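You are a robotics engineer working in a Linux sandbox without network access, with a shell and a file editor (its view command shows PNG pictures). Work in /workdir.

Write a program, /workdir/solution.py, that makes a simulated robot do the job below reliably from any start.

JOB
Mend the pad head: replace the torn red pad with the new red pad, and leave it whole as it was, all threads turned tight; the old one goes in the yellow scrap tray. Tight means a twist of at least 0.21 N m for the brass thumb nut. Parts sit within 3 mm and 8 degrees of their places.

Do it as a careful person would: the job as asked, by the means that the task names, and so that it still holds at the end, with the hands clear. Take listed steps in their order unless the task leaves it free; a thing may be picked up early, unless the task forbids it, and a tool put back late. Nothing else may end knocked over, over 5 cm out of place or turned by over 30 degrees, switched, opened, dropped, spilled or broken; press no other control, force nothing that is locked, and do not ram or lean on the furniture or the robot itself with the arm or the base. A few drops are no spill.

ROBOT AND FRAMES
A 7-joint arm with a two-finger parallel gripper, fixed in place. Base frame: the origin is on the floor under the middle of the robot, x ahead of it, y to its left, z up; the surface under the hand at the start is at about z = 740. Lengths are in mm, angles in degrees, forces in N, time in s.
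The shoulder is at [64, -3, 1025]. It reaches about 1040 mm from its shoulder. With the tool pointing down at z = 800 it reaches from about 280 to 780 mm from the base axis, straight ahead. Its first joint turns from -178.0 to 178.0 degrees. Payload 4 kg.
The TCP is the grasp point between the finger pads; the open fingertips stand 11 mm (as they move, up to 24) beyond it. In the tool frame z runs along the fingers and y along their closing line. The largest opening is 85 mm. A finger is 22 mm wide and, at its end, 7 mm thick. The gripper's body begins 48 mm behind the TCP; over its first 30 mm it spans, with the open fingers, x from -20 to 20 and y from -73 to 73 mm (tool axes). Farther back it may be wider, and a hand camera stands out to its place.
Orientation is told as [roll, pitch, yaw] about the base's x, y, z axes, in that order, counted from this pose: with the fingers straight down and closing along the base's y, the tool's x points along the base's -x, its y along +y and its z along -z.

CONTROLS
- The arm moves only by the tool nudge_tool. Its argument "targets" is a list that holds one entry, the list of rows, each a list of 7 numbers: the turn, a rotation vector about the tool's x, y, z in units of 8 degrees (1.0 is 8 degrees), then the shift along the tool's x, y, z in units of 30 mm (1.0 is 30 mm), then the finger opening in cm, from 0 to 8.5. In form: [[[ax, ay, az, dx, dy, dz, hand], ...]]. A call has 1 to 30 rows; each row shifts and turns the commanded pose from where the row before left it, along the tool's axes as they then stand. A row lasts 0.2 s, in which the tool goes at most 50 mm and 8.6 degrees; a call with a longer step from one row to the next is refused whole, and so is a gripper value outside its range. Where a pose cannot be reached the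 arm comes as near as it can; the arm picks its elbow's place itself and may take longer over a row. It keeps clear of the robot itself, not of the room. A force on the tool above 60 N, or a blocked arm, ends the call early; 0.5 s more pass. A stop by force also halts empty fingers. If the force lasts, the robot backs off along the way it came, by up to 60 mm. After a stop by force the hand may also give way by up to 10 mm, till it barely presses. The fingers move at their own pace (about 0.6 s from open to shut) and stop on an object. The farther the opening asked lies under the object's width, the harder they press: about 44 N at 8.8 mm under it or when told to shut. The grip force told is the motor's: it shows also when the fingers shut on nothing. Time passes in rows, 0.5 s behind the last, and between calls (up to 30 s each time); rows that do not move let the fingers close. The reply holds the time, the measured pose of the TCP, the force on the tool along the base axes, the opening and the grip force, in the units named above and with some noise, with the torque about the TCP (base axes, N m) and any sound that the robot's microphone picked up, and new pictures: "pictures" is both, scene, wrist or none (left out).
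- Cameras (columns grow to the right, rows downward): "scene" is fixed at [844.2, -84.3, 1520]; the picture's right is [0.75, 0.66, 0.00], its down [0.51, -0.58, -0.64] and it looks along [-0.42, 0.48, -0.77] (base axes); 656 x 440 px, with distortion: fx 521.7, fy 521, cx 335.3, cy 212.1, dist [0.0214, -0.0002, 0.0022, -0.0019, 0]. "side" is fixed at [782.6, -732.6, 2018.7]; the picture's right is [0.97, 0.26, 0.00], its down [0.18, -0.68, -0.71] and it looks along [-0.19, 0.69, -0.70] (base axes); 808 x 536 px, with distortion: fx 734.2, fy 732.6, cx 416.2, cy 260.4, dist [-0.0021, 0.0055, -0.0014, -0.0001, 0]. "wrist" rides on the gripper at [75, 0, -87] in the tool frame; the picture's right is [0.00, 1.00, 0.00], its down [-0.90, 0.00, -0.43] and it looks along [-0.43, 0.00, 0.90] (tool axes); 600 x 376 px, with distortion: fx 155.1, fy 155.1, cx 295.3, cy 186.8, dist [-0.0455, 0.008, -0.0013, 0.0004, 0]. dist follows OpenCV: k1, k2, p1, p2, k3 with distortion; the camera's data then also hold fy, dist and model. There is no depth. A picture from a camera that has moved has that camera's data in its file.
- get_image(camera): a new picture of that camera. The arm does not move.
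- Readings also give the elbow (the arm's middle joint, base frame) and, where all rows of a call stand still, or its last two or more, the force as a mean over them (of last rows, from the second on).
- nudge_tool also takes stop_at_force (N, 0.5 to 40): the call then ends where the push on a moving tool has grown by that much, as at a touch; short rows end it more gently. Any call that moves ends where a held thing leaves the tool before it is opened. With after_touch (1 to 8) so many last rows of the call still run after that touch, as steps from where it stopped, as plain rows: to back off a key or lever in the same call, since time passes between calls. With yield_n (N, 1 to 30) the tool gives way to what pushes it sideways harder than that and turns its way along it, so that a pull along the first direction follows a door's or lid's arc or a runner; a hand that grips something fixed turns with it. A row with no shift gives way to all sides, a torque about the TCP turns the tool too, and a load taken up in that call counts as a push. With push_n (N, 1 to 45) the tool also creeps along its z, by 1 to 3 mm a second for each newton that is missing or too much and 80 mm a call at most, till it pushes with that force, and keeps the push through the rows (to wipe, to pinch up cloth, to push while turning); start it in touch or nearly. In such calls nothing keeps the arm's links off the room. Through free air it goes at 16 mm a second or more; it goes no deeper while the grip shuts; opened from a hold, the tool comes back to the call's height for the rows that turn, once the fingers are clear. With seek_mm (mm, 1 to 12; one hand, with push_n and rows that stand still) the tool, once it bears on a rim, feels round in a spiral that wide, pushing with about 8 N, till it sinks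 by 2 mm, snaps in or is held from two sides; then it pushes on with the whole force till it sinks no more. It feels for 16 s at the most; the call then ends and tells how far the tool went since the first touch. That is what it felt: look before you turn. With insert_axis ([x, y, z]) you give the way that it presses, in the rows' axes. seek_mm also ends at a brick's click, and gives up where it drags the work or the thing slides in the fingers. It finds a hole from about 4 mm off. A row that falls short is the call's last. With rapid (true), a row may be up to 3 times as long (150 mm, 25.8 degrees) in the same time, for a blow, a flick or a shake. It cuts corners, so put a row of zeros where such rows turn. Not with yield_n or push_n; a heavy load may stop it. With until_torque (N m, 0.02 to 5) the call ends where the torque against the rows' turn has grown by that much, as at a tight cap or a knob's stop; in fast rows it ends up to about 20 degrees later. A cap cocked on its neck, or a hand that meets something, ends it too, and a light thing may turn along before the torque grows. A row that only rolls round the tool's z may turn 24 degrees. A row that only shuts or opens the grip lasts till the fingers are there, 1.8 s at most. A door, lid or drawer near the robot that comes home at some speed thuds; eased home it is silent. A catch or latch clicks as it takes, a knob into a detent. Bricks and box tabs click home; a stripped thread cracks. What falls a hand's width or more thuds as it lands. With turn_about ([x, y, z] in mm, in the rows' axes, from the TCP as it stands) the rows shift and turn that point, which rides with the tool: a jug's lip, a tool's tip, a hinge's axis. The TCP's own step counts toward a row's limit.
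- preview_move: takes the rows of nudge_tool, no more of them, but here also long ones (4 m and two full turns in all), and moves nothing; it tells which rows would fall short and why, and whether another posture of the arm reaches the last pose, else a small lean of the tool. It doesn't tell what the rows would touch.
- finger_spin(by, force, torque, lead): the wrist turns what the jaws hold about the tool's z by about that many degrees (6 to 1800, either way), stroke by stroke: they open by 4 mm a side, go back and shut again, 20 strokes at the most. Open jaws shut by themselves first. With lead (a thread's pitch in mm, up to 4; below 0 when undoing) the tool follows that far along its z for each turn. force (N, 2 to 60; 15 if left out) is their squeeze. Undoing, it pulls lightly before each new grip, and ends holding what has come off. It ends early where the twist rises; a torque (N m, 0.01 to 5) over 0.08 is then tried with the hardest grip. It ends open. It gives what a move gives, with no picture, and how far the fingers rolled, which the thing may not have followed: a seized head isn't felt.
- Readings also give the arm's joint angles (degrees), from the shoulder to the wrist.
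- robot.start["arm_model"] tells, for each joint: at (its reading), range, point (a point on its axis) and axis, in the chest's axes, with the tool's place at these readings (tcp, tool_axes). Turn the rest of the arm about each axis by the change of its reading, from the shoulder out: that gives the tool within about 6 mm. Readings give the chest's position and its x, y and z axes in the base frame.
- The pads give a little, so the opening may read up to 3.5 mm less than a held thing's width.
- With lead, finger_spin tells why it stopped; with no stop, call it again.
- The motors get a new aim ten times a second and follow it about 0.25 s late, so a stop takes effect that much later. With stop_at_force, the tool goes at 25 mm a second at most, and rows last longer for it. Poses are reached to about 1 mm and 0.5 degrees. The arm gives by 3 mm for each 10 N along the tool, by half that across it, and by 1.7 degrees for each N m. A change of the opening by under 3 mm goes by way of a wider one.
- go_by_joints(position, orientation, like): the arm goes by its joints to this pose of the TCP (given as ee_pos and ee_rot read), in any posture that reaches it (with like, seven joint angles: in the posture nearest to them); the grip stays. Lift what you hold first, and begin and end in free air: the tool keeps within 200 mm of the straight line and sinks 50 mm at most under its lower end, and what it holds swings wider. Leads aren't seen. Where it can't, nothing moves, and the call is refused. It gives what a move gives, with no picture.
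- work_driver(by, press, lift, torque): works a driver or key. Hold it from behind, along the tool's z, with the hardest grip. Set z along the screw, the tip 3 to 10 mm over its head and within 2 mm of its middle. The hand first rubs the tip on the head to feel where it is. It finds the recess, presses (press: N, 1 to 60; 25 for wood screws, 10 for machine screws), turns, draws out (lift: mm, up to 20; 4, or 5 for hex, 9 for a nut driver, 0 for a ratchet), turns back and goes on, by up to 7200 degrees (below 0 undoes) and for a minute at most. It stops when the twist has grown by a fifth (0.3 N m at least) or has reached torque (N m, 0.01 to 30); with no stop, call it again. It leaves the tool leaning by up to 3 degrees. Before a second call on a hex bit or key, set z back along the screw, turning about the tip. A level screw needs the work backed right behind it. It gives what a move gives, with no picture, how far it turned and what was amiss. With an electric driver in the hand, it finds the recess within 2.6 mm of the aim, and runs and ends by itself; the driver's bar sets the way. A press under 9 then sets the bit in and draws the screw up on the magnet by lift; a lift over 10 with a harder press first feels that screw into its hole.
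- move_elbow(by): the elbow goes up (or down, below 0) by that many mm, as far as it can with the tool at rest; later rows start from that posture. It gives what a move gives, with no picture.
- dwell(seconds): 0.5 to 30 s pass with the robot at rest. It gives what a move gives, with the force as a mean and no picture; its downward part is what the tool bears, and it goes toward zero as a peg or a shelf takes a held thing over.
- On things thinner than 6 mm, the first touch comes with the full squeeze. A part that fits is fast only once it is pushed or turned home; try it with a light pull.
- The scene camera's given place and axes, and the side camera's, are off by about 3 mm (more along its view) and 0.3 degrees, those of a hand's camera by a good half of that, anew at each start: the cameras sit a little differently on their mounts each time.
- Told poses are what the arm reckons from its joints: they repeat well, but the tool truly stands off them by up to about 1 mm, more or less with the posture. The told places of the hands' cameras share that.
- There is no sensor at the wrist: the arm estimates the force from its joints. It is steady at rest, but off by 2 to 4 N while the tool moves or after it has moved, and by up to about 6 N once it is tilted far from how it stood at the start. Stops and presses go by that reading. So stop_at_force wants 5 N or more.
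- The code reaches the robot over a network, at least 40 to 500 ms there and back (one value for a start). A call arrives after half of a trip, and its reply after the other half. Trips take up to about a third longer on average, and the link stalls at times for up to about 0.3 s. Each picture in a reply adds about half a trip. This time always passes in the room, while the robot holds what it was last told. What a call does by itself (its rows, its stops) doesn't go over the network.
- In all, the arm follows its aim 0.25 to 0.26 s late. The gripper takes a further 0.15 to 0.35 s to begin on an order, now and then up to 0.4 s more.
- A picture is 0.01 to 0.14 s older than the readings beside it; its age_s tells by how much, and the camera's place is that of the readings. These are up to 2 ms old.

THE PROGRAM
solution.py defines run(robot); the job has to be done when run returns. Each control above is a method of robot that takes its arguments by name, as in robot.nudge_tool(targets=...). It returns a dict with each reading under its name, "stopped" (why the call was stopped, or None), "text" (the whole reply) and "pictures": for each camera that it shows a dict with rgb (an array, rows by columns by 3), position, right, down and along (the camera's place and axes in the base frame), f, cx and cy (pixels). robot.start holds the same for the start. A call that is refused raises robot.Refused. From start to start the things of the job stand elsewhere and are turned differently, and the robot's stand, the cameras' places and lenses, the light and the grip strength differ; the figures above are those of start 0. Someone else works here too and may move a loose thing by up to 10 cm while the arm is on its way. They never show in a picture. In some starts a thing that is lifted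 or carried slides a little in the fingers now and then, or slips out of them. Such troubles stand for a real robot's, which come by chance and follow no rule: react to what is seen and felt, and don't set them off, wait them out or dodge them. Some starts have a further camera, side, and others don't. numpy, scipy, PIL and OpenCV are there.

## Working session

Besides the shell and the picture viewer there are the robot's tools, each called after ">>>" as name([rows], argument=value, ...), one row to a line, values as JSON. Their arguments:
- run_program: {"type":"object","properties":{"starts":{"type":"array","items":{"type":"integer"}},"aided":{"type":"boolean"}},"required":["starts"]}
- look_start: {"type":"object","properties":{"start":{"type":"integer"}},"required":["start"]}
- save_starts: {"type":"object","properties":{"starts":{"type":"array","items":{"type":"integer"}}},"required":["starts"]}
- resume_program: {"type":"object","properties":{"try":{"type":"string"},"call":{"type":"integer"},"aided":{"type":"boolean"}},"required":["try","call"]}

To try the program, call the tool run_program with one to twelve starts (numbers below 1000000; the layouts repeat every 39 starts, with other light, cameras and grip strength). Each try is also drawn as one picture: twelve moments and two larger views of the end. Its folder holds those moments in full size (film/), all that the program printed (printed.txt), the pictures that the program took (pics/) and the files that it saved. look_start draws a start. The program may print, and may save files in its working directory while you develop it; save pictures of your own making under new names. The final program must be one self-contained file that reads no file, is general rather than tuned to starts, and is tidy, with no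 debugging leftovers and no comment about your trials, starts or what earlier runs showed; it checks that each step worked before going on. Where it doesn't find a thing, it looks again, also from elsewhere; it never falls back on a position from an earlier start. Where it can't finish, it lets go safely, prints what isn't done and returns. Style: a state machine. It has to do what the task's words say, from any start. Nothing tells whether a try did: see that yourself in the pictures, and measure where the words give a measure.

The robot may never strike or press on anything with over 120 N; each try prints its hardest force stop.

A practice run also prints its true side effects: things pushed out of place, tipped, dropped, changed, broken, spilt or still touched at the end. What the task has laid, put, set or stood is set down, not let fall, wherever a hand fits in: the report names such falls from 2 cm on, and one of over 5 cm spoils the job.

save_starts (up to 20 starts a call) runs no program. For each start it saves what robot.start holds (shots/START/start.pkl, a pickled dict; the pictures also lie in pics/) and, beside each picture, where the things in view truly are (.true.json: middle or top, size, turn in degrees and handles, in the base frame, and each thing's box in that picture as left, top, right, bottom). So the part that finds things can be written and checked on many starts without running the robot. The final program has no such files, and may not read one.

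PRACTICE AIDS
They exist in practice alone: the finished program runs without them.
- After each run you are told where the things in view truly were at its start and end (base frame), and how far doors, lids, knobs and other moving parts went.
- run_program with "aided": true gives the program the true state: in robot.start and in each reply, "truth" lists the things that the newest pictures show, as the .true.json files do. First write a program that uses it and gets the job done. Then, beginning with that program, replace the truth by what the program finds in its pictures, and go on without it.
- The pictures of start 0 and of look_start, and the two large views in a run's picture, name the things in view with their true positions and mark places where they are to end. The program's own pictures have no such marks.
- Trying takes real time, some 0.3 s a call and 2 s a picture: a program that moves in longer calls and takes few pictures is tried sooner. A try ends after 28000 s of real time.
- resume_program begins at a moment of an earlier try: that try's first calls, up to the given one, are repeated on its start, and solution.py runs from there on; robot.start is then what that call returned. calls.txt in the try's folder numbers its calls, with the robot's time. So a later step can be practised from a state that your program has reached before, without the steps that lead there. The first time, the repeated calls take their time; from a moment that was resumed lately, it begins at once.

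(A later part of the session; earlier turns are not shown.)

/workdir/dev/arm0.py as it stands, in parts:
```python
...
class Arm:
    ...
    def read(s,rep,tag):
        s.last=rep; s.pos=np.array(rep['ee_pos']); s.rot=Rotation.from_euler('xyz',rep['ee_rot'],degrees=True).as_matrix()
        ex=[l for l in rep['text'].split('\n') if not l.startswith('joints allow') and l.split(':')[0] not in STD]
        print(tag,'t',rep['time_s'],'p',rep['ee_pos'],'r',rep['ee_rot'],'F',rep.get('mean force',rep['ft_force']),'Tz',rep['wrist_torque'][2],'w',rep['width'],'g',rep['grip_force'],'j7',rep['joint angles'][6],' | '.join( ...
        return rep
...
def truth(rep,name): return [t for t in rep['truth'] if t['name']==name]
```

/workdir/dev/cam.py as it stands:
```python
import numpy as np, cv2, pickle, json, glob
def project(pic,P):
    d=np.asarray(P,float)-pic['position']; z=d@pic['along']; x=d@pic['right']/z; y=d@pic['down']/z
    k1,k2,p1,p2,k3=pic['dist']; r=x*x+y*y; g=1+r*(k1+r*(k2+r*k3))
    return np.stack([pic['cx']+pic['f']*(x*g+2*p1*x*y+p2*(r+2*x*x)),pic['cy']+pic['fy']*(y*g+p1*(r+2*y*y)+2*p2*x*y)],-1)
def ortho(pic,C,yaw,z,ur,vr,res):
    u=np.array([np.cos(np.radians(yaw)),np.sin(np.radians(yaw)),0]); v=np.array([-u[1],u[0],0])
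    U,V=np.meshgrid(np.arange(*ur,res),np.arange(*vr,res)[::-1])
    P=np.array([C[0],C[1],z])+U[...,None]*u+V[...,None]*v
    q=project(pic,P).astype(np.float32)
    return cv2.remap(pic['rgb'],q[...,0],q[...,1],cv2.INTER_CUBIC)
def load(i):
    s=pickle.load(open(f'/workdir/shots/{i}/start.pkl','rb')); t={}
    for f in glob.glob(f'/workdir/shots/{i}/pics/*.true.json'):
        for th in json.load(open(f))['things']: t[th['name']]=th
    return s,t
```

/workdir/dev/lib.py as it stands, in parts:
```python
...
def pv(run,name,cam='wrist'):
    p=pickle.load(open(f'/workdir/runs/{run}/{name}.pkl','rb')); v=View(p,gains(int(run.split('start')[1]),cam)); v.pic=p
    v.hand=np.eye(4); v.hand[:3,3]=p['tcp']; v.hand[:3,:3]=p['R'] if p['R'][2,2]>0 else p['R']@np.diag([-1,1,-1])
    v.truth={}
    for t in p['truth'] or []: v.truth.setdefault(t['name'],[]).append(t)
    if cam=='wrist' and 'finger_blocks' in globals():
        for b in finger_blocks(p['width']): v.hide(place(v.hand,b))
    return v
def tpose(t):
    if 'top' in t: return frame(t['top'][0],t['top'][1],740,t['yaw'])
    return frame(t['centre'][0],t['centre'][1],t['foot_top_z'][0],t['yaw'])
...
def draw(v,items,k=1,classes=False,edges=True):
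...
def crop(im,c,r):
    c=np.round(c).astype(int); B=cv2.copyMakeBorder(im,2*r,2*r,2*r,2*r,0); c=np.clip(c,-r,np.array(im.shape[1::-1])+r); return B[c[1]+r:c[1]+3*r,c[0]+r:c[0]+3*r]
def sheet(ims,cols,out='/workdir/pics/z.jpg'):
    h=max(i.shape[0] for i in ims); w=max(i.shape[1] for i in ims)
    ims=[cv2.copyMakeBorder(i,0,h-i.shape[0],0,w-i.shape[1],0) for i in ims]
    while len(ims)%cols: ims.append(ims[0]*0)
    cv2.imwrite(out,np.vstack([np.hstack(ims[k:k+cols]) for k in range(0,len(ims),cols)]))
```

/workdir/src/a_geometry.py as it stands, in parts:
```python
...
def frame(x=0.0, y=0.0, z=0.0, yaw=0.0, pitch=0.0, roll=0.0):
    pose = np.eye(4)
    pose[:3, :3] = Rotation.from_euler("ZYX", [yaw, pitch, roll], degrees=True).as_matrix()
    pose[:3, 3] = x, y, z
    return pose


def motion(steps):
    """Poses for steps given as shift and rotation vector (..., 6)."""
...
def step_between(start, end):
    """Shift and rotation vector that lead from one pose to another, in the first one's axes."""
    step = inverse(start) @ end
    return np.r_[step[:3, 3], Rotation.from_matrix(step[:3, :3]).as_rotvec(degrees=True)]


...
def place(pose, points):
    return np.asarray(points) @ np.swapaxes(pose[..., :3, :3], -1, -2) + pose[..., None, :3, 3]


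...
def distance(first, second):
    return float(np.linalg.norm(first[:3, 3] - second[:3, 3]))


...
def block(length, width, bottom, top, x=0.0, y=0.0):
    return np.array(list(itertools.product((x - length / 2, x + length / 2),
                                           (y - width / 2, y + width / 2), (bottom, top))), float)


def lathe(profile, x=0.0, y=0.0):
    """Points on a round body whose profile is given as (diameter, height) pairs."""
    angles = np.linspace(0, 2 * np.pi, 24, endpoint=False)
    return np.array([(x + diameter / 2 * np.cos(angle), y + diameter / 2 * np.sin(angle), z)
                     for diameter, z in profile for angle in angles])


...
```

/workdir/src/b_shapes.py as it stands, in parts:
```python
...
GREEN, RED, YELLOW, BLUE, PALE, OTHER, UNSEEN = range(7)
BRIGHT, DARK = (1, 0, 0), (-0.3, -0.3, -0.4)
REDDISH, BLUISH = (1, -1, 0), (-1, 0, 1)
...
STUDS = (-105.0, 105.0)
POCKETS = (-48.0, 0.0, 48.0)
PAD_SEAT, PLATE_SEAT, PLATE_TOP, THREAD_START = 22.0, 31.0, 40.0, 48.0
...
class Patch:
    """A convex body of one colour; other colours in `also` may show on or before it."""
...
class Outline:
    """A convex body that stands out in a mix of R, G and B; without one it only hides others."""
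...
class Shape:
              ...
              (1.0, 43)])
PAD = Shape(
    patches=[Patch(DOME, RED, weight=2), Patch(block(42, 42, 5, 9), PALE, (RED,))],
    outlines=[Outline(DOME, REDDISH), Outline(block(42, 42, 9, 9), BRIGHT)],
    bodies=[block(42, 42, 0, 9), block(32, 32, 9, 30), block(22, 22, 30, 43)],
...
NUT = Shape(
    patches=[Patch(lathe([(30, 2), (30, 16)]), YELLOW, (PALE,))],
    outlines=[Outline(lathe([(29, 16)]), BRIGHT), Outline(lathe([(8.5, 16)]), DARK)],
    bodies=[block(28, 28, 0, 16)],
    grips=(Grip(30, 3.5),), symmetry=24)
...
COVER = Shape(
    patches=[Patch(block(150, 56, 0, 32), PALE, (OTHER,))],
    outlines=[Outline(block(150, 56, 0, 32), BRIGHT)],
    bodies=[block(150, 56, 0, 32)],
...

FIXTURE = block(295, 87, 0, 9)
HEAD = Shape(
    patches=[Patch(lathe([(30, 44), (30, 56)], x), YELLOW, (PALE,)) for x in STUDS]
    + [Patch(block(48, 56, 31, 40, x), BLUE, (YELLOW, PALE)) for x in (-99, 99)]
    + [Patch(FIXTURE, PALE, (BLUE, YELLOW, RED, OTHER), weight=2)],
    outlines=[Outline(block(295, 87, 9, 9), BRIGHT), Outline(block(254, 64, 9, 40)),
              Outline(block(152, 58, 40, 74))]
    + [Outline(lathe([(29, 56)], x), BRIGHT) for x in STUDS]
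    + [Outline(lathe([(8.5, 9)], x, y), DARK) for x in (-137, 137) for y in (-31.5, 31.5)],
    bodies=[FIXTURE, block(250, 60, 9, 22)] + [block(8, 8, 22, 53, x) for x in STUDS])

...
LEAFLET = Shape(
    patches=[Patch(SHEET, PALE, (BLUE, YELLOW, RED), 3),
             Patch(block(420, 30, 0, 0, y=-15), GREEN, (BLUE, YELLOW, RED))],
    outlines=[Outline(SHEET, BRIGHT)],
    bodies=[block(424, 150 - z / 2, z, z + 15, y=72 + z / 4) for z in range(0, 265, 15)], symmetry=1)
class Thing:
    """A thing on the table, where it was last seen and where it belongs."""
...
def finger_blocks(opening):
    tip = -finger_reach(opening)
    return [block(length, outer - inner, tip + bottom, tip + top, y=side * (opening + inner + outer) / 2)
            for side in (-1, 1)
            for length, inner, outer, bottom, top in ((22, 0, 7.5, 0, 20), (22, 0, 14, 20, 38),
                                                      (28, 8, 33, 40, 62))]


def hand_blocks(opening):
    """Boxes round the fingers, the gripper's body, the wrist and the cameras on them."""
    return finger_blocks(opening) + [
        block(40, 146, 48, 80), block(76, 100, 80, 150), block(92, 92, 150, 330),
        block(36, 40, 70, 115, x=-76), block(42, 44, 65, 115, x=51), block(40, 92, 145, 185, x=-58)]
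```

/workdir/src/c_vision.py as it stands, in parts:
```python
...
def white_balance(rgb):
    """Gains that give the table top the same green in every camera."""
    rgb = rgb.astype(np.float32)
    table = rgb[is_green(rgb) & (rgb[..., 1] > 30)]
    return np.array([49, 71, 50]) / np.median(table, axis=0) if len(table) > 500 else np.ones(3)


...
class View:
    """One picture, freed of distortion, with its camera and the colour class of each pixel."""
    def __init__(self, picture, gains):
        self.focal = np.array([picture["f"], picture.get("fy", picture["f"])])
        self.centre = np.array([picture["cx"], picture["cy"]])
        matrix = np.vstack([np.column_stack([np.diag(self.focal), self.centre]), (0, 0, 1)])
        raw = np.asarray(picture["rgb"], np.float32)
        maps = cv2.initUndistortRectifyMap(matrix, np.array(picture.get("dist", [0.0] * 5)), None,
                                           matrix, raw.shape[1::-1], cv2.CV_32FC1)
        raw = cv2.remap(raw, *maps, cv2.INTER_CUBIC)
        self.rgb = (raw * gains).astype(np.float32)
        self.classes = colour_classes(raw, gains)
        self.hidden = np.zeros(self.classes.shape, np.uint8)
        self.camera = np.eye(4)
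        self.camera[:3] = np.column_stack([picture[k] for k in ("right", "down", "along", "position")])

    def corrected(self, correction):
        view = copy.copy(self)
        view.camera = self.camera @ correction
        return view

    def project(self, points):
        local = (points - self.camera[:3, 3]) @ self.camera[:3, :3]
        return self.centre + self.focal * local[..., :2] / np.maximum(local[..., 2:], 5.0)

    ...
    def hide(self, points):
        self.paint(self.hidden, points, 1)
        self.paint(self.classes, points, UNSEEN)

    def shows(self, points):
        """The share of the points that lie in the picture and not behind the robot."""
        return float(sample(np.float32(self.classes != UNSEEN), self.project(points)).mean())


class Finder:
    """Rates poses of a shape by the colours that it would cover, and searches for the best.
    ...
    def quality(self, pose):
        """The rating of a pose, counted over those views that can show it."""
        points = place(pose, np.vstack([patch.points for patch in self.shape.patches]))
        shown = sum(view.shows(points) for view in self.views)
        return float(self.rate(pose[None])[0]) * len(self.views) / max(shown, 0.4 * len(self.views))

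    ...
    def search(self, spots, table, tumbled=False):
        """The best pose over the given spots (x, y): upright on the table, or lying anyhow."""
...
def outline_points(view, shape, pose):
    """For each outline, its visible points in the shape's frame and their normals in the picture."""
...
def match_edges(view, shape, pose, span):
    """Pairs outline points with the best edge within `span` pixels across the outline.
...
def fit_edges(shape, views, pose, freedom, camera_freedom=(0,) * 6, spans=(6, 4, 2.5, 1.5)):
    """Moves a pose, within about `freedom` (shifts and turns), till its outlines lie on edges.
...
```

View /workdir/pics/z.jpg

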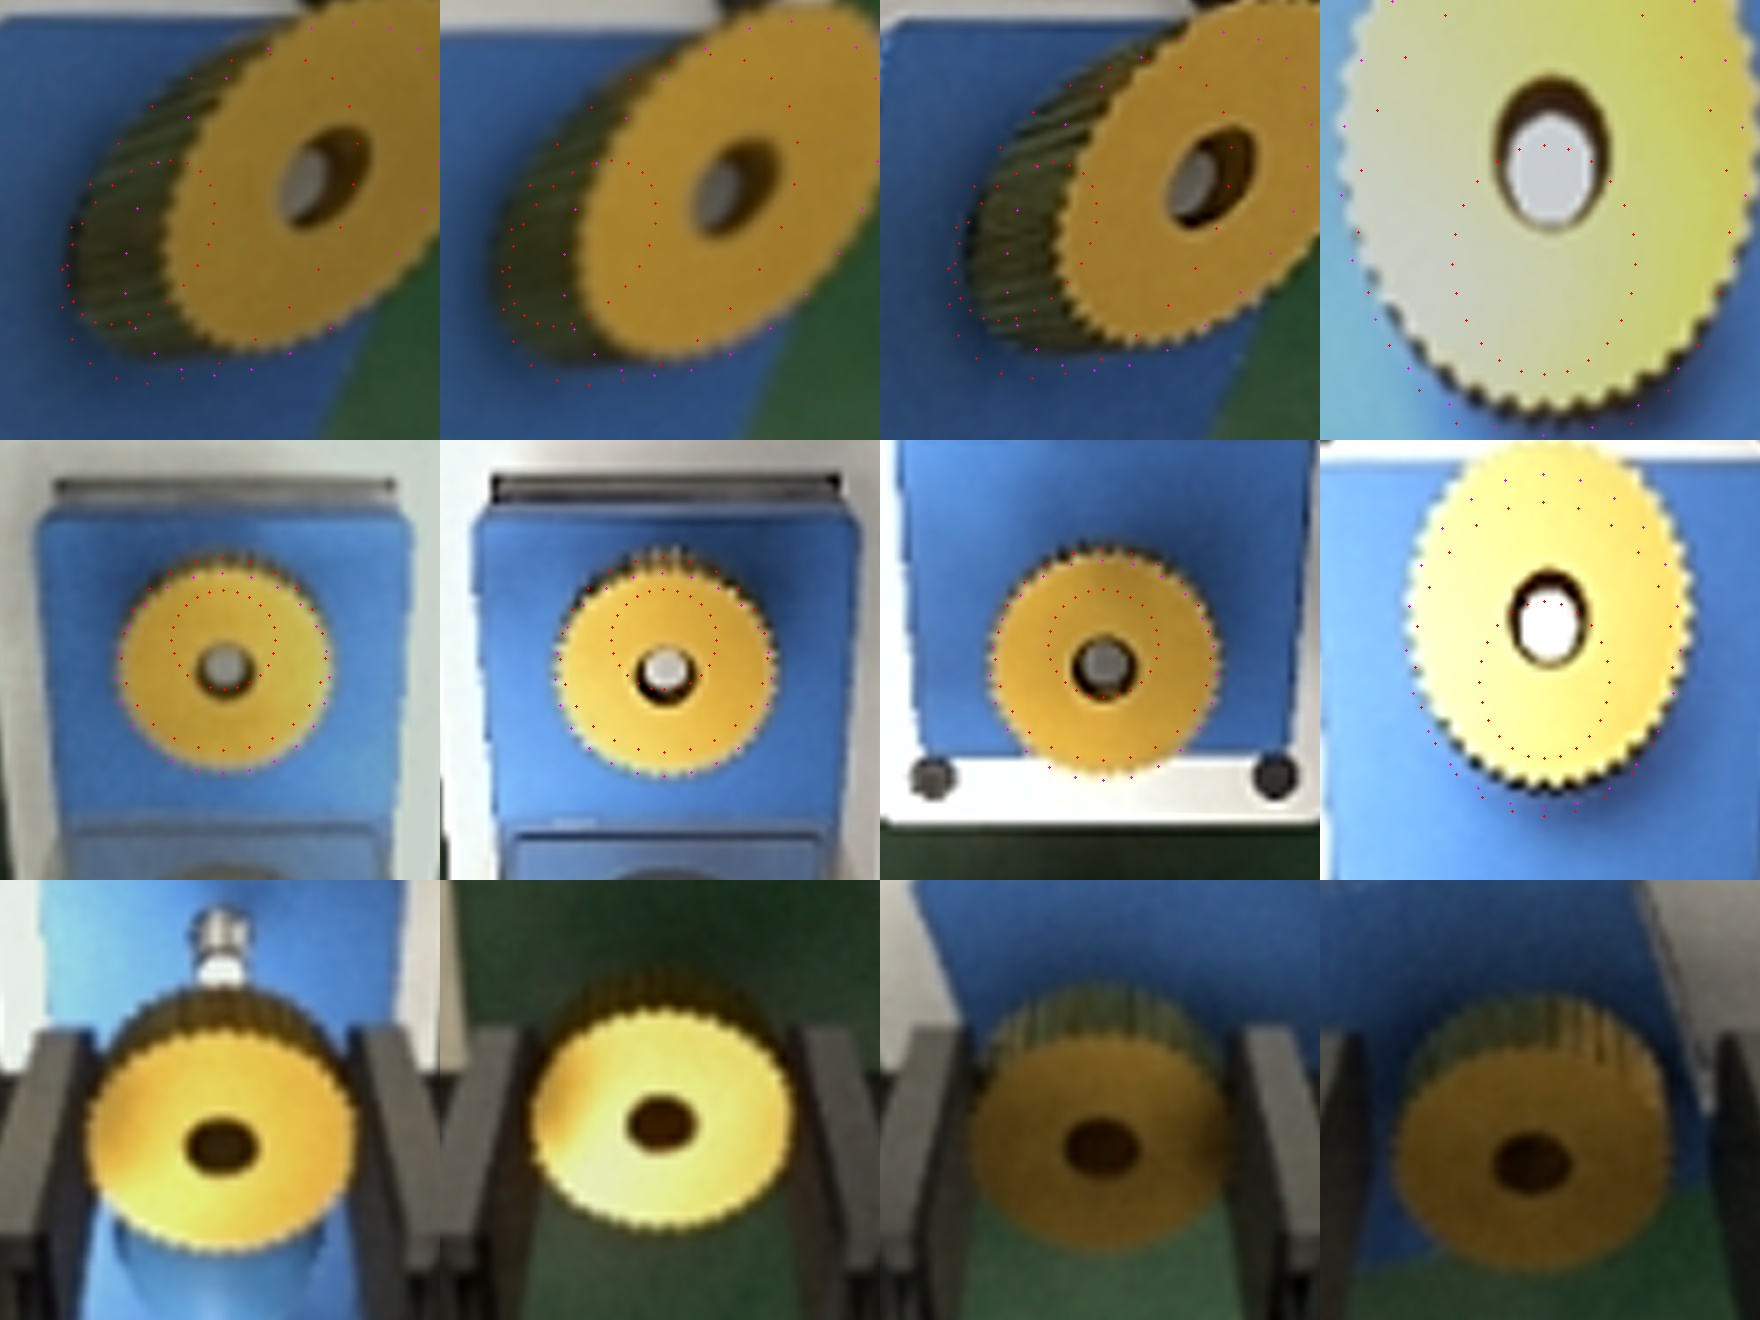

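```bash
cd /workdir && cat > dev/t6.py <<'EOF'
from lib import *
from scipy.sparse import lil_matrix
names=['L','W','fz','bx','by','bz','bd','nd','nz','hd','sx']; d0=np.array([295,87,9,137,31.5,9,8.5,29.5,56,8.5,105.]); sd=np.array([5,5,3,5,5,3,2,2,3,2,.01])
def head(d):
    L,W,fz,bx,by,bz,bd,nd,nz,hd,sx=d
    return Shape([], [Outline(block(L,W,fz,fz),BRIGHT),Outline(block(248,58,9,40)),Outline(block(152,58,40,74))]+[Outline(lathe([(nd,nz)],x),BRIGHT) for x in(-sx,sx)]+[Outline(lathe([(hd,nz)],x),(-1,0,0)) for x in(-sx,sx)]+[Outline(lathe([(bd,bz)],x,y),DARK) for x in(-bx,bx) for y in(-by,by)],[])
S=list(range(1,13)); V={}; T={}
for i in S:
    s,t=load(i); T[i]=frame(*t['dust cover']['centre'][:2],740,-45); V[i]=[]
    for n in('v0','v1','v2','v3','v4','c0','c1','p02'):
        try: v=pv(f'007_start{i}',n)
        except Exception: continue
        if i in(4,10,11) and n in('c1','p02'): continue
        if n=='c1': v.hide(place(v.hand,block(156,60,-34,2)))
        if n=='p02': v.hide(place(v.hand,block(46,46,-30,22)))
        V[i].append(v)
x=np.zeros(len(d0)+11*len(S)); sc=np.array([3,3,.6,.3,2,2,2.5,.2,.2,.2,.2])
def un(x,k):
    q=x[len(d0)+11*k:][:11]*sc; return T[S[k]]@frame(*q[:4]),motion(q[4:10]),q[10]
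for span in(6,4,3,2,1.5,1.5):
    d=d0+x[:len(d0)]*sd; H=head(d); M=[]
    J=[head(d+np.eye(len(d))[j]) for j in range(len(d))]
    for k,i in enumerate(S):
        p,c,sw=un(x,k)
        for v in V[i]:
            for oi,o in enumerate(H.outlines):
                if o.mix is None: continue
                sh=Shape([],[q for q in H.outlines if q.mix is None]+[o],[])
                pts,n,e,ok=match_edges(v.corrected(c),sh,p,span); pts,n,e=pts[ok],n[ok],e[ok]
                if not len(pts): continue
                A=np.c_[o.points[:,:2],np.ones(len(o.points))]; B=np.c_[pts[:,:2],np.ones(len(pts))]@np.linalg.pinv(A)
                dP=np.stack([B@(j.outlines[oi].points-o.points) for j in J],-1)
                M.append((k,v,pts,n,e,dP,oi))
    def res(y,m):
        k,v,pts,n,e,dP,oi=m; p,c,sw=un(y,k)
        return ((v.corrected(c).project(place(p,pts+dP@(d0+y[:len(d0)]*sd-d)))-e)*n).sum(1)+sw*(1 if oi<5 else -1)
    A=np.eye(len(x)); b=-x.copy(); R=[]
    for m in M:
        r=res(x,m); idx=list(range(len(d0)))+list(range(len(d0)+11*m[0],len(d0)+11*m[0]+11)); Jm=np.stack([(res(x+1e-3*np.eye(len(x))[j],m)-r)/1e-3 for j in idx],1)
        w=4/(1+(r/(span/4))**2); A[np.ix_(idx,idx)]+=Jm.T@(w[:,None]*Jm); b[idx]-=Jm.T@(w*r); R.append((m[-1],r))
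    x=x+np.linalg.solve(A,b)
    print(span,dict(zip(names,(d0+x[:len(d0)]*sd).round(2).tolist())),[round(float(np.median(np.abs(np.concatenate([r for o,r in R if o==j])))),2) for j in(0,3,5,7)],flush=True)
cal={}
for k,i in enumerate(S): print(i,x[len(d0)+11*k:][:11]*sc); cal[i]=un(x,k)[:2]
pickle.dump(cal,open('cal_best.pkl','wb'))
EOF
cd dev && python3 t6.py
```

```text
6 {'L': 292.04, 'W': 84.31, 'fz': 12.61, 'bx': 136.01, 'by': 30.25, 'bz': 13.75, 'bd': 7.59, 'nd': 29.43, 'nz': 55.86, 'hd': 8.19, 'sx': 104.96} [1.01, 1.29, 1.45, 1.5]
4 {'L': 291.65, 'W': 83.94, 'fz': 13.2, 'bx': 136.02, 'by': 30.09, 'bz': 14.82, 'bd': 8.41, 'nd': 29.45, 'nz': 55.98, 'hd': 8.76, 'sx': 104.96} [0.22, 0.28, 0.51, 0.38]
3 {'L': 291.6, 'W': 83.9, 'fz': 13.23, 'bx': 136.0, 'by': 30.07, 'bz': 14.99, 'bd': 8.54, 'nd': 29.45, 'nz': 55.96, 'hd': 8.84, 'sx': 104.96} [0.17, 0.19, 0.24, 0.22]
2 {'L': 291.59, 'W': 83.88, 'fz': 13.15, 'bx': 136.0, 'by': 30.06, 'bz': 15.01, 'bd': 8.54, 'nd': 29.44, 'nz': 55.88, 'hd': 8.85, 'sx': 104.97} [0.16, 0.18, 0.23, 0.23]
1.5 {'L': 291.59, 'W': 83.88, 'fz': 13.1, 'bx': 136.0, 'by': 30.04, 'bz': 15.03, 'bd': 8.52, 'nd': 29.44, 'nz': 55.82, 'hd': 8.85, 'sx': 104.97} [0.16, 0.18, 0.23, 0.22]
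1.5 {'L': 291.59, 'W': 83.88, 'fz': 13.1, 'bx': 136.0, 'by': 30.03, 'bz': 15.1, 'bd': 8.5, 'nd': 29.44, 'nz': 55.82, 'hd': 8.85, 'sx': 104.97} [0.16, 0.18, 0.23, 0.22]
1 [-0.04 -0.26  0.2  -0.04 -0.63 -0.35  3.51 -0.25  0.09  0.1   0.24]
2 [ 0.65 -0.3   0.02 -0.03 -1.1  -0.57 -0.47 -0.02 -0.    0.02  0.34]
3 [-0.57 -0.05  0.01  0.01  0.47  0.64  0.6  -0.15  0.25  0.27  0.37]
4 [ 0.13  0.72  0.22  0.04 -1.02 -1.12  2.9  -0.06  0.18  0.01  0.25]
5 [ 0.08 -0.06 -0.06 -0.03  1.09 -0.41 -4.31 -0.35  0.29 -0.    0.13]
6 [-0.52  0.28 -0.01 -0.   -0.27 -0.09 -0.89 -0.38 -0.03  0.06  0.27]
7 [ 0.2  -0.75  0.17  0.01  0.5  -0.89  2.76 -0.14  0.04  0.26  0.32]
8 [ 0.04 -0.24 -0.   -0.01 -0.36  0.05 -1.24 -0.06  0.05  0.13  0.15]
9 [-0.7  -0.78  0.08  0.07 -0.71 -0.11  0.17 -0.15  0.13 -0.05  0.06]
10 [ 0.34 -0.94  0.09 -0.09  0.67  0.85  2.7  -0.22  0.23 -0.01  0.12]
11 [-0.63  0.71 -0.06  0.09  0.04  1.33 -0.49 -0.28  0.19  0.3   0.35]
12 [ 1.79  1.08 -0.27 -0.12  0.55  1.53 -3.25 -0.05  0.08  0.1   0.18]
```

```bash
cd /workdir && sed -i 's/self.centre = np.array(\[picture\["cx"\], picture\["cy"\]\])/self.centre = np.array([picture["cx"], picture["cy"]]) - 0.5/' src/c_vision.py && cd dev && sed -i 's/d0=np.array(\[295,87,9,137,31.5,9,8.5,29.5,56,8.5,105.\])/d0=np.array([292,84,13,136,30,15,8.5,29.5,56,8.8,105.])/; s/sw\*(1 if oi<5 else -1)/sw/' t6.py && python3 t6.py | tail -13;  sed -i 's/.sum(1)+sw$/.sum(1)+sw*(1 if oi<5 else -1)/' t6.py && python3 t6.py | tail -13
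```

```text
1.5 {'L': 291.96, 'W': 84.19, 'fz': 13.56, 'bx': 136.04, 'by': 29.98, 'bz': 15.9, 'bd': 7.9, 'nd': 29.7, 'nz': 56.15, 'hd': 8.48, 'sx': 104.98} [0.14, 0.16, 0.2, 0.29]
1 [-0.06 -0.3   0.18 -0.03 -0.84 -0.26  3.32 -0.09  0.    0.07  0.07]
2 [ 0.67 -0.33 -0.02 -0.01 -1.27 -0.49 -0.64  0.12 -0.1  -0.01  0.14]
3 [-0.57 -0.08 -0.    0.02  0.32  0.83  0.46  0.04  0.14  0.23  0.17]
4 [ 0.13  0.69  0.2   0.05 -1.09 -1.04  2.86  0.12  0.04 -0.    0.05]
5 [ 0.03 -0.08 -0.15 -0.01  0.95 -0.3  -4.5  -0.18  0.17 -0.04  0.01]
6 [-0.56  0.26 -0.04  0.01 -0.39  0.14 -1.13 -0.19 -0.15  0.02  0.12]
7 [ 0.17 -0.79  0.12  0.01  0.34 -0.77  2.59  0.02 -0.06  0.22  0.11]
8 [-0.01 -0.27 -0.02 -0.   -0.5   0.19 -1.45  0.11 -0.07  0.1   0.01]
9 [-0.76 -0.81  0.04  0.08 -0.89  0.05  0.01  0.04  0.02 -0.1  -0.05]
10 [ 0.29 -0.94  0.09 -0.09  0.66  1.    2.52 -0.03  0.06 -0.02  0.02]
11 [-0.6   0.7  -0.06  0.08 -0.06  1.37 -0.49 -0.13  0.05  0.31  0.12]
12 [ 1.74  1.05 -0.28 -0.11  0.42  1.61 -3.45  0.1  -0.04  0.06  0.04]
1.5 {'L': 291.69, 'W': 83.89, 'fz': 13.56, 'bx': 136.01, 'by': 29.99, 'bz': 15.78, 'bd': 8.41, 'nd': 29.49, 'nz': 56.1, 'hd': 8.83, 'sx': 104.98} [0.14, 0.17, 0.22, 0.2]
1 [-0.06 -0.3   0.17 -0.02 -0.82 -0.29  3.36 -0.1  -0.01  0.06  0.21]
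2 [ 0.63 -0.33 -0.02 -0.02 -1.23 -0.49 -0.65  0.14 -0.12 -0.02  0.32]
3 [-0.59 -0.08  0.01  0.03  0.3   0.74  0.45  0.01  0.14  0.23  0.34]
4 [ 0.14  0.71  0.21  0.05 -1.07 -1.06  2.86  0.11  0.03  0.    0.2 ]
5 [ 0.05 -0.08 -0.15 -0.01  0.95 -0.37 -4.45 -0.2   0.17 -0.04  0.11]
6 [-0.55  0.26 -0.03  0.01 -0.4   0.05 -1.09 -0.21 -0.15  0.03  0.24]
7 [ 0.16 -0.78  0.13  0.02  0.36 -0.81  2.58  0.01 -0.07  0.22  0.29]
8 [ 0.01 -0.26 -0.02 -0.   -0.51  0.11 -1.43  0.08 -0.07  0.1   0.12]
9 [-0.72 -0.81  0.03  0.08 -0.87 -0.07 -0.   -0.    0.02 -0.09  0.03]
10 [ 0.32 -0.94  0.09 -0.09  0.63  0.89  2.62 -0.06  0.07 -0.02  0.09]
11 [-0.64  0.71 -0.07  0.09 -0.    1.38 -0.56 -0.12  0.03  0.29  0.32]
12 [ 1.75  1.05 -0.28 -0.11  0.44  1.56 -3.43  0.09 -0.04  0.06  0.17]
```

```bash
cd /workdir && python3 - <<'EOF'
p='/workdir/src/b_shapes.py'; s=open(p).read()
s=s.replace("FIXTURE = block(295, 87, 0, 9)","FIXTURE = block(292, 84, 0, 14)")
s=s.replace('''[Outline(block(295, 87, 9, 9), BRIGHT), Outline(block(254, 64, 9, 40)),
              Outline(block(152, 58, 40, 74))]
    + [Outline(lathe([(29, 56)], x), BRIGHT) for x in STUDS]
    + [Outline(lathe([(8.5, 9)], x, y), DARK) for x in (-137, 137) for y in (-31.5, 31.5)],''','''[Outline(block(292, 84.1, 13.6, 13.6), BRIGHT), Outline(block(246, 56, 14, 40)),
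              Outline(block(150, 56, 40, 72))]
    + [Outline(face.points + (x, 0, PLATE_TOP), face.mix) for x in STUDS for face in NUT.outlines]
    + [Outline(lathe([(8, 16)], x, y), DARK) for x in (-136, 136) for y in (-30, 30)],''')
s=s.replace("lathe([(29, 16)])","lathe([(29.7, 16)])").replace("(-0.3, -0.3, -0.4)","(-1, 0, 0)").replace("block(250, 60, 9, 22)","block(250, 60, 14, 22)")
s=s.replace("Patch(FIXTURE, PALE","Patch(block(292, 84, 12, 14), PALE").replace("lathe([(30, 44), (30, 56)], x)","lathe([(30, 50), (30, 56)], x)").replace("lathe([(30, 2), (30, 16)])","lathe([(30, 8), (30, 16)])")
s=s.replace("FIXTURE = block(292, 84, 0, 14)\n","").replace("bodies=[FIXTURE,","bodies=[block(292, 84, 0, 14),")
open(p,'w').write(s)
EOF
cat > dev/t4.py <<'EOF'
from lib import *
best=pickle.load(open('cal_best.pkl','rb'))
for i in range(1,13):
    s,t=load(i); views=[pv(f'007_start{i}',n) for n in('v1','v2','v3','v4')]
    T,C=best[i]
    p,sup,c=fit_edges(HEAD,views,T@frame(3,-3,0,1),(8,8,0,0,0,3),(2,2,3,.17,.17,.17),spans=(8,5,3,2,1.5))
    one=[step_between(p,fit_edges(HEAD,[v.corrected(c)],p,(3,3,0,0,0,1),spans=(2,1.5))[0])[[0,1,5]] for v in views+[pv(f'007_start{i}',n) for n in('v0','c0')]]
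    print(i,step_between(T,p)[[0,1,5]],f'{sup:.2f}',step_between(C,c),*one)
EOF
cd dev && python3 t4.py
```

```text
1 [ 0.   -0.06  0.03] 0.83 [ 0.03  0.02  0.54  0.05  0.01 -0.02] [ 0.02 -0.07 -0.05] [-0.03  0.22 -0.13] [-0.06 -0.15  0.09] [0.12 0.22 0.13] [ 0.26 -0.18 -0.06] [0.39 0.13 0.02]
2 [-0.02  0.02  0.  ] 0.82 [-0.14 -0.03  1.09  0.02  0.05 -0.01] [-0.02  0.05 -0.  ] [ 0.03  0.05 -0.07] [-0.04  0.01  0.03] [ 0.09 -0.01  0.03] [ 0.54 -0.43 -0.04] [0.66 0.   0.07]
3 [-0.02  0.02  0.  ] 0.83 [ 0.04  0.15  1.42  0.11 -0.   -0.1 ] [0.02 0.18 0.08] [-0.1   0.07 -0.05] [ 0.    0.04 -0.01] [-0.03  0.07  0.05] [ 0.06 -0.51 -0.05] [ 0.77 -0.02  0.06]
4 [ 0.02 -0.    0.  ] 0.84 [-0.18  0.04 -0.17  0.01  0.06  0.04] [0.08 0.02 0.05] [-0.19  0.2  -0.05] [-0.18 -0.06 -0.01] [0.42 0.26 0.08] [-0.1   0.17 -0.06] [-0.15 -0.02  0.01]
5 [-0.   -0.02  0.01] 0.84 [ 0.27  0.27  0.27  0.12 -0.09  0.02] [ 0.08 -0.02 -0.02] [-0.11  0.24 -0.14] [ 0.07 -0.03  0.03] [-0.13 -0.17 -0.07] [-0.11 -0.09 -0.07] [ 0.09  0.17 -0.06]
6 [0.04 0.03 0.  ] 0.92 [-0.25  0.48  1.21  0.25  0.09 -0.08] [ 0.14 -0.02 -0.01] [-0.26  0.06 -0.04] [-0.09  0.01 -0.  ] [ 0.21 -0.13 -0.06] [-0.53 -0.26  0.  ] [ 0.52 -0.39 -0.01]
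7 [-0.03  0.02 -0.  ] 0.91 [-0.16  0.36  1.    0.17  0.06 -0.08] [0.16 0.11 0.06] [-0.25  0.02 -0.01] [-0.02 -0.35  0.19] [0.05 0.07 0.04] [ 0.08 -0.42 -0.04] [ 0.65 -0.17  0.05]
8 [-0.01  0.02  0.01] 0.83 [-0.05  0.4  -0.3   0.14  0.02 -0.09] [0.07 0.23 0.11] [-0.18  0.21 -0.13] [-0.14  0.08 -0.03] [0.4  0.09 0.06] [-0.28 -0.18 -0.01] [-0.15 -0.14 -0.01]
9 [-0.06 -0.05  0.02] 0.92 [-0.    0.34 -0.79  0.07  0.02 -0.01] [ 0.04 -0.1  -0.1 ] [-0.04  0.18 -0.14] [-0.04  0.07  0.01] [ 0.09 -0.09  0.01] [-0.27  0.16  0.01] [-0.31  0.27  0.09]
10 [-0.04 -0.01 -0.01] 0.83 [-0.12 -0.13  0.03 -0.04  0.04  0.02] [ 0.02 -0.15 -0.04] [-0.04  0.18 -0.06] [ 0.05 -0.07  0.02] [-0.09  0.12  0.04] [0.26 0.2  0.06] [0.04 0.09 0.06]
11 [-0.   -0.   -0.01] 0.83 [-0.03  0.35  1.46  0.19  0.03 -0.13] [0.01 0.08 0.07] [ 0.07  0.14 -0.03] [-0.09 -0.3   0.13] [0.16 0.19 0.07] [-0.05 -0.33  0.05] [0.88 0.12 0.17]
12 [-0.07 -0.02  0.02] 0.83 [-0.36 -0.22  0.13 -0.08  0.13 -0.01] [-0.02 -0.11 -0.07] [ 0.04  0.11 -0.06] [ 0.07 -0.17  0.1 ] [-0.2   0.05  0.04] [ 0.5  -0.11 -0.03] [ 0.22 -0.16 -0.01]
```

```bash
cd /workdir && cat > dev/dims.py <<'EOF'
from lib import *
def solve(make,d0,sd,groups,spans=(5,4,3,2,1.5,1.5)):
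    """groups: (views,pose,freedom)"""
    d0=np.array(d0,float); sd=np.array(sd,float); n=len(d0); x=np.zeros(n+7*len(groups))
    def un(x,k):
        q=x[n+7*k:][:7]*np.r_[groups[k][2],.1]; return groups[k][1]@motion(q[:6]),q[6]+.07
    for span in spans:
        d=d0+x[:n]*sd; H=make(d); J=[make(d+np.eye(n)[j]) for j in range(n)]; M=[]
        for k,g in enumerate(groups):
            p,sw=un(x,k)
            for v in g[0]:
                pts,nr,e,ok=match_edges(v,H,p,span); a=0
                for o,P,_ in outline_points(v,H,p):
                    oi=[q is o for q in H.outlines].index(True); sl=np.arange(a,a+len(P)); a+=len(P); sl=sl[ok[sl]]
                    if not len(sl): continue
                    D=np.linalg.norm(pts[sl][:,None]-o.points,axis=-1)
                    if len(o.points)>16: B=np.eye(len(o.points))[D.argmin(1)]
                    else: B=np.c_[pts[sl],np.ones(len(sl))]@np.linalg.pinv(np.c_[o.points,np.ones(len(o.points))])
                    M.append((k,v,pts[sl],nr[sl],e[sl],np.stack([B@(j.outlines[oi].points-o.points) for j in J],-1),oi))
        def res(y,m):
            k,v,pts,nr,e,dP,oi=m; p,sw=un(y,k); return ((v.project(place(p,pts+dP@(d0+y[:n]*sd-d)))-e)*nr).sum(1)+sw
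        A=np.eye(len(x)); b=-x.copy(); R={}
        for m in M:
            r=res(x,m); idx=list(range(n))+list(range(n+7*m[0],n+7*m[0]+7)); Jm=np.stack([(res(x+1e-3*np.eye(len(x))[j],m)-r)/1e-3 for j in idx],1)
            w=4/(1+(r/(span/4))**2); A[np.ix_(idx,idx)]+=Jm.T@(w[:,None]*Jm); b[idx]-=Jm.T@(w*r); R.setdefault(m[-1],[]).extend(r)
        x=x+np.linalg.solve(A,b)
    print(d0+x[:n]*sd,{k:round(float(np.median(np.abs(r))),2) for k,r in R.items()})
    return make(d0+x[:n]*sd),[un(x,k)[0] for k in range(len(groups))]
EOF
cat > dev/t7.py <<'EOF'
from dims import *
best=pickle.load(open('cal_best.pkl','rb'))
G=[]
for i in range(1,13):
    s,t=load(i); T=tpose(t['new red pad']); V=[]
    for n in('v1','v2','v3','v4','p00','p01'):
        try: v=pv(f'007_start{i}',n).corrected(best[i][1])
        except Exception: continue
        if 'new red pad' in v.truth and distance(tpose(v.truth['new red pad'][0]),T)<.5 and v.shows(place(T,DOME))>.9 and n!='p01' and distance(v.camera,T)<300: V.append(v)
    if V: G.append((V,T,(1,1,.3,0,0,1)))
    try:
        v=pv(f'007_start{i}','p01').corrected(best[i][1]); T=tpose(v.truth['new red pad'][0])
        if distance(v.hand,T)<30: G.append(([v],T,(1,1,.3,0,0,1)))
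    except Exception: pass
Z=[9,14,20,26,32,37,40.5,42.4]
def pad(d): return Shape([],[Outline(lathe(list(zip(d[2:],[d[1]]+Z[1:]))+[(1,43)]),REDDISH),Outline(block(d[0],d[0],d[1],d[1]),BRIGHT)],[])
sh,P=solve(pad,[42,9,33,34,32.5,29.5,25,19,13,7],[1,1]+[2]*8,G)
ims=[crop(draw(v,[(sh,p)],4),v.project(place(p,[[0,0,15]]))[0]*4,150) for g,p in zip(G,P) for v in g[0]][:18]
for g,p in zip(G,P): print(len(g[0]),step_between(g[1],p)[[0,1,2,5]],end=' ')
G=[]
for i in range(1,13):
    T=best[i][0]@frame(z=40)
    try: v=pv(f'007_start{i}','c1').corrected(best[i][1])
    except Exception: continue
    if i not in(4,): G.append(([v],v.hand@frame(z=-32),(.5,.3,.3,.2,.5,.5)))
def cover(d): return Shape([],[Outline(np.vstack([block(d[0],d[1],0,0),block(d[2],d[3],d[4],d[4])]),BRIGHT)],[])
sh,P=solve(cover,[150,56,150,56,32],[1,1,2,2,.5],G)
ims+=[draw(g[0][0],[(sh,p)],1.5)[160:460,290:590] for g,p in zip(G,P)][:3]
ims+=[draw(pv(f'007_start{i}',n).corrected(best[i][1]),[(sh,best[i][0]@frame(z=40))],1.5)[y:y+300,290:590] for i,n,y in[(1,'c0',160),(2,'v1',200),(9,'v2',0)]]
sheet(ims,6)
EOF
cd dev && python3 t7.py; ls ../runs/003_start0 ../runs/004_start0
```

```text
[41.58  8.89 32.3  33.07 33.25 32.6  28.52 21.62 14.52  7.  ] {0: 0.17, 1: 0.13}
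2 [ 0.67  0.35  0.21 -0.45] 1 [1.03 0.06 0.09 0.03] 2 [-0.46  0.18 -0.18  0.15] 1 [ 0.03  0.3  -0.3   0.42] 1 [ 0.69  0.79 -0.07  0.32] 1 [1.66 1.13 0.1  0.38] 2 [ 0.7  -0.24  0.14  0.12] 1 [ 0.39 -0.12 -0.03 -0.15] 3 [ 0.08 -0.33 -0.05  0.37] 1 [-0.49  0.31 -0.22  0.57] 3 [ 0.59  0.02  0.21 -0.61] 1 [ 0.4   0.42  0.12 -0.01] 3 [-0.74 -0.47  0.13 -0.13] 1 [-1.6   0.93  0.23 -0.35] 3 [ 0.51  0.12 -0.03 -0.47] 1 [ 0.01  0.17 -0.16  0.13] 2 [ 0.77 -1.02 -0.17 -0.3 ] 2 [ 0.47  0.15 -0.1  -0.05] 1 [ 0.45  0.31 -0.18 -0.09] 2 [ 0.6  -0.42 -0.07  0.33] 2 [ 1.8   0.72 -0.46 -0.33] 1 [ 1.93  0.31 -0.07 -0.19] [149.78  55.83 149.12  55.31  31.72] {0: 0.11}
../runs/003_start0:
a0.pkl
a1.pkl
a10.pkl
a11.pkl
a12.pkl
a13.pkl
a2.pkl
a3.pkl
a4.pkl
a5.pkl
a6.pkl
a7.pkl
a8.pkl
a9.pkl
calls.txt
film
film.png
pics
printed.txt
solution.py

../runs/004_start0:
b0.pkl
b1.pkl
b2.pkl
b3.pkl
b4.pkl
b5.pkl
b6.pkl
calls.txt
film
film.png
pics
printed.txt
solution.py
```

View /workdir/pics/z.jpg

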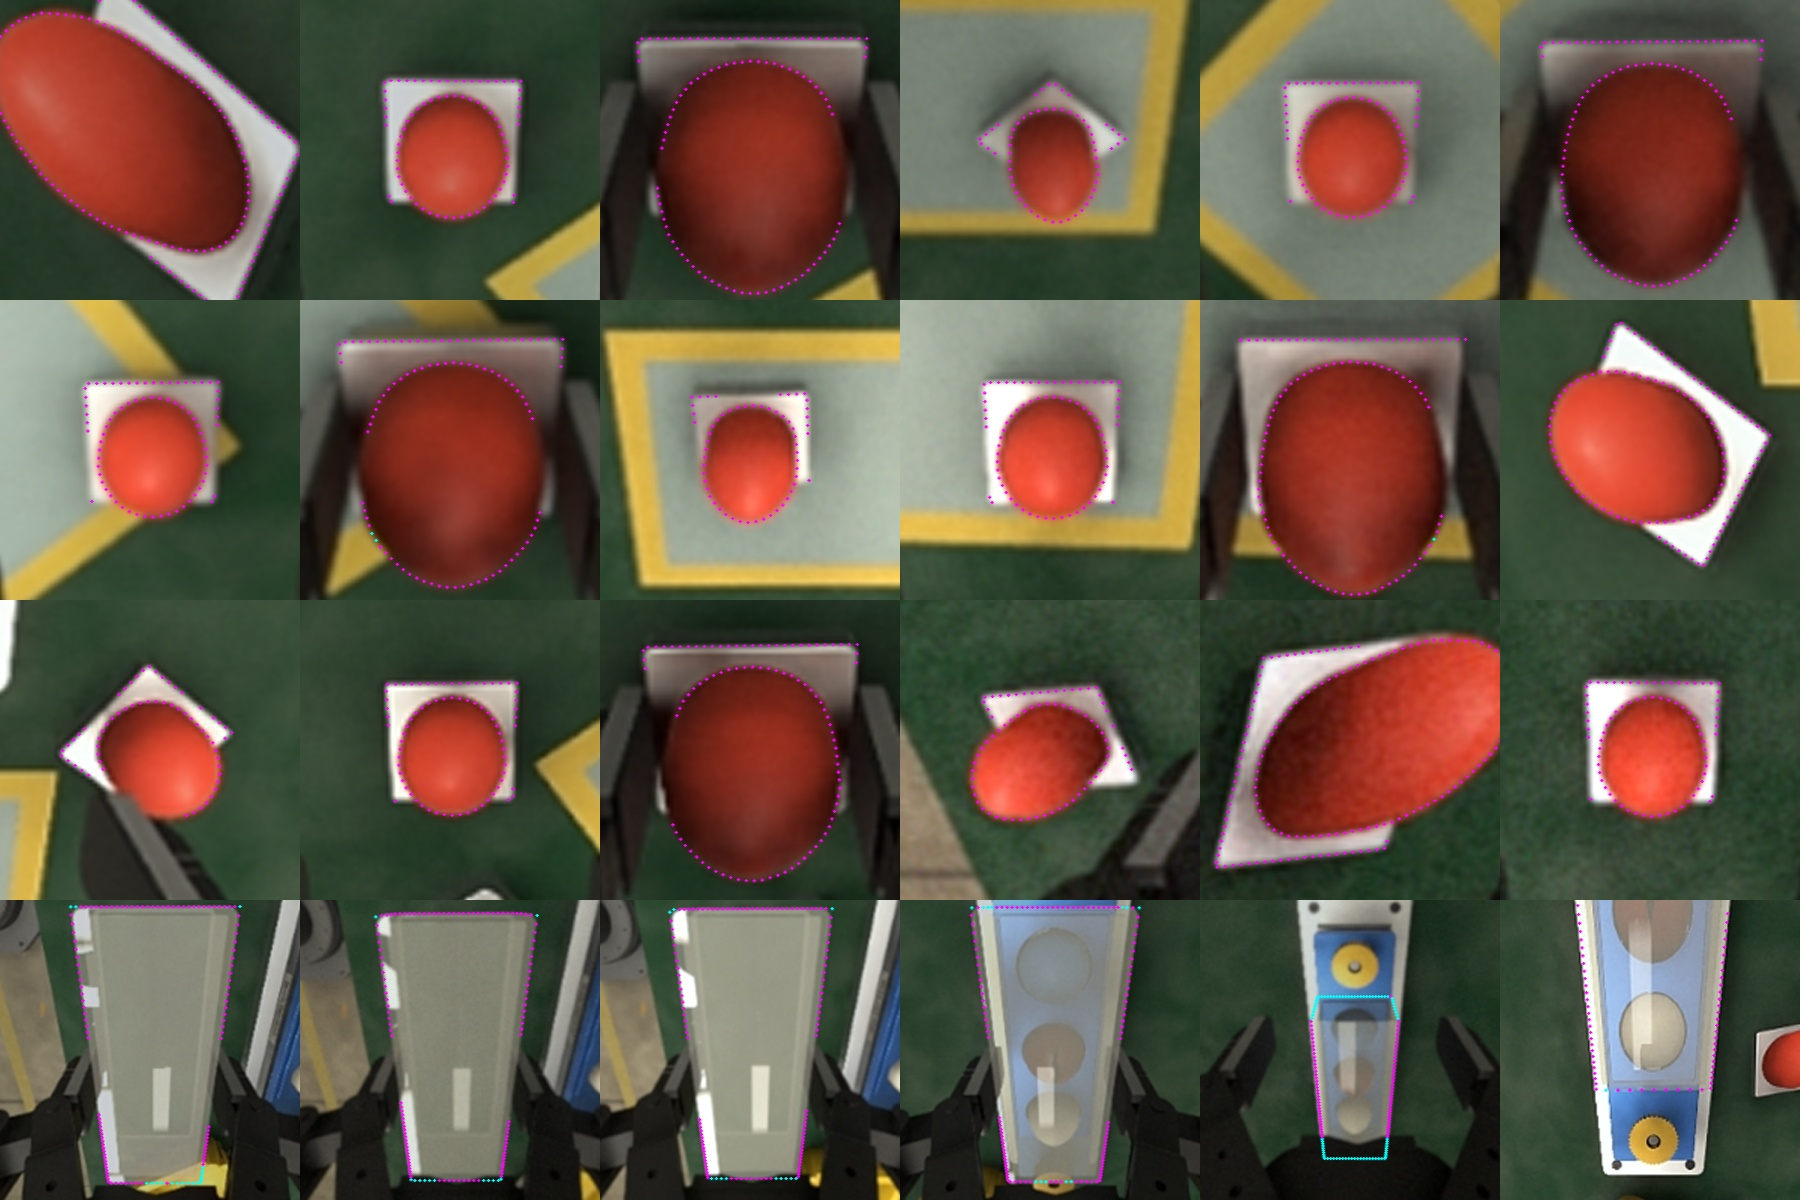

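```bash
cd /workdir && python3 - <<'EOF'
p='/workdir/src/b_shapes.py'; s=open(p).read()
a=s.index("DOME = "); b=s.index("PAD = Shape")
s=s[:a]+'''DOME = lathe([(32.3, 9), (33.3, 20), (32.6, 26), (28.5, 32), (21.6, 37), (14.5, 40.5), (5, 42.8)])
'''+s[b:]
s=s.replace("Outline(block(42, 42, 9, 9), BRIGHT)","Outline(block(41.6, 41.6, 9, 9), BRIGHT)").replace("Patch(block(42, 42, 5, 9), PALE","Patch(block(42, 42, 8, 9), PALE")
s=s.replace("[Patch(block(150, 56, 0, 32), PALE","[Patch(block(150, 56, 28, 32), PALE").replace("Outline(block(150, 56, 0, 32), BRIGHT)","Outline(block(149.2, 55.4, 31.8, 31.8), BRIGHT)")
open(p,'w').write(s)
p='/workdir/dev/lib.py'; s=open(p).read().replace("for b in finger_blocks(p['width'])","for b in hand_blocks(p['width'])[:7]"); open(p,'w').write(s)
EOF
cat > dev/t8.py <<'EOF'
from dims import *
best=pickle.load(open('cal_best.pkl','rb'))
V=[]
for k in range(14):
    v=pv('003_start0',f'a{k}')
    if v.rgb.shape[1]==600 and v.hand[2,3]<960: V.append(v)
p,sup,c=fit_edges(HEAD,V,frame(467,467,740,-45),(3,3,.5,0,0,1),(2,2,3,.17,.17,.17)); print(len(V),p[:3,3],sup,step_between(np.eye(4),c)); best[0]=(p,c); pickle.dump(best,open('cal_best.pkl','wb'))
G=[]
for n in('d7','d8'):
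    v=pv('006_start0',n).corrected(c); G.append(([v],tpose(v.truth['clamp plate'][0]),(1,1,.5,.3,.3,.5)))
V=[pv('006_start0',n).corrected(c) for n in('d9','d10','d13','d16','d18','d19')]; G.append((V,tpose(V[0].truth['clamp plate'][0]),(1,1,.3,0,0,1)))
def plate(d): return Shape([],[Outline(block(d[0],d[1],d[2],d[2]),BLUISH)]+[Outline(lathe([(d[3],d[2])],x),(1,0,-1)) for x in STUDS]+[Outline(lathe([(d[4],d[5])],x),(1,0,-1)) for x in POCKETS],[])
sh,P=solve(plate,[246,56,9,9.5,36,12],[1]*6,G)
ims=[draw(v,[(sh,p)],1.5)[:450,200:650] for g,p in zip(G,P) for v in g[0]]
for g,p in zip(G,P): print(step_between(g[1],p))
spots=np.array([(x,y) for x in np.arange(-300,1000,10.) for y in np.arange(-1000,1000,10.) if 280<np.hypot(x,y)<1050])
G=[]
for i in range(1,13):
    s,t=load(i); views=[pv(f'007_start{i}',n).corrected(best[i][1]) for n in('v0',)]+[View(p,white_balance(p['rgb'])) for p in s['pictures'].values()]
    f=Finder(LEAFLET,views[:3],[Thing('h',HEAD,best[i][0])]); p=f.search(spots,740); G.append((views,p,(10,10,0,0,0,3))); print(i,round(f.quality(p),2),step_between(best[i][0],p)[[0,1,5]])
def leaf(d): return Shape([],[Outline(np.vstack([block(d[0],0,d[3],d[3]),block(d[0],0,d[2],d[2],y=d[1])]),BRIGHT)],[])
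sh,P=solve(leaf,[420,135,275,2],[10,15,15,2],G,spans=(14,12,10,8,6,4,3,2))
for i,(g,p) in enumerate(zip(G,P)): print(i+1,step_between(g[1],p)[[0,1,5]],end=' ')
sheet(ims,4)
EOF
cd dev && python3 t8.py
```

```text
14 [465.94 466.69 740.08] 0.9304979253112033 [ 0.1  -0.26  2.87 -0.17 -0.02  0.1 ]
[247.15  56.6    8.61   9.46  36.42  11.88] {0: 0.18, 1: 0.35, 3: 0.19, 4: 0.15, 5: 0.15, 2: 0.27}
[-0.06 -1.14  0.   -0.09 -0.18  0.05]
[-0.28 -0.77  0.52 -0.31 -0.07  0.09]
[ 0.11 -0.61 -0.23  0.    0.    0.13]
1 0.95 [ 54.87 202.63   9.48]
2 0.81 [ 24.93 166.64  -3.92]
3 0.87 [ 20.43 169.09   8.49]
4 0.83 [-130.98  176.67  -13.58]
5 0.79 [ 18.26 113.93   9.88]
6 1.29 [ -9.38 201.6   10.03]
7 1.11 [-110.87  196.11   -7.75]
8 0.87 [-13.06 146.08 -19.46]
9 1.07 [ 60.56 242.68   4.31]
10 1.02 [ -3.33 119.56  -2.56]
11 0.72 [-96.74 131.37   0.04]
12 0.51 [-412.13  243.23  -78.97]
[421.84 151.19 264.7    4.29] {0: 0.43}
1 [16.73  7.54  0.57] 2 [14.02  2.77  0.46] 3 [0.49 2.79 0.57] 4 [-2.02  7.55 -0.57] 5 [-18.03 -12.22  -0.1 ] 6 [-4.48  1.97  0.19] 7 [16.75  8.4   1.83] 8 [-4.54  5.83  1.23] 9 [-13.77   1.06  -1.43] 10 [0.88 0.95 0.3 ] 11 [-17.73   5.9   -2.06] 12 [-12.47   0.4    1.3 ] 
```

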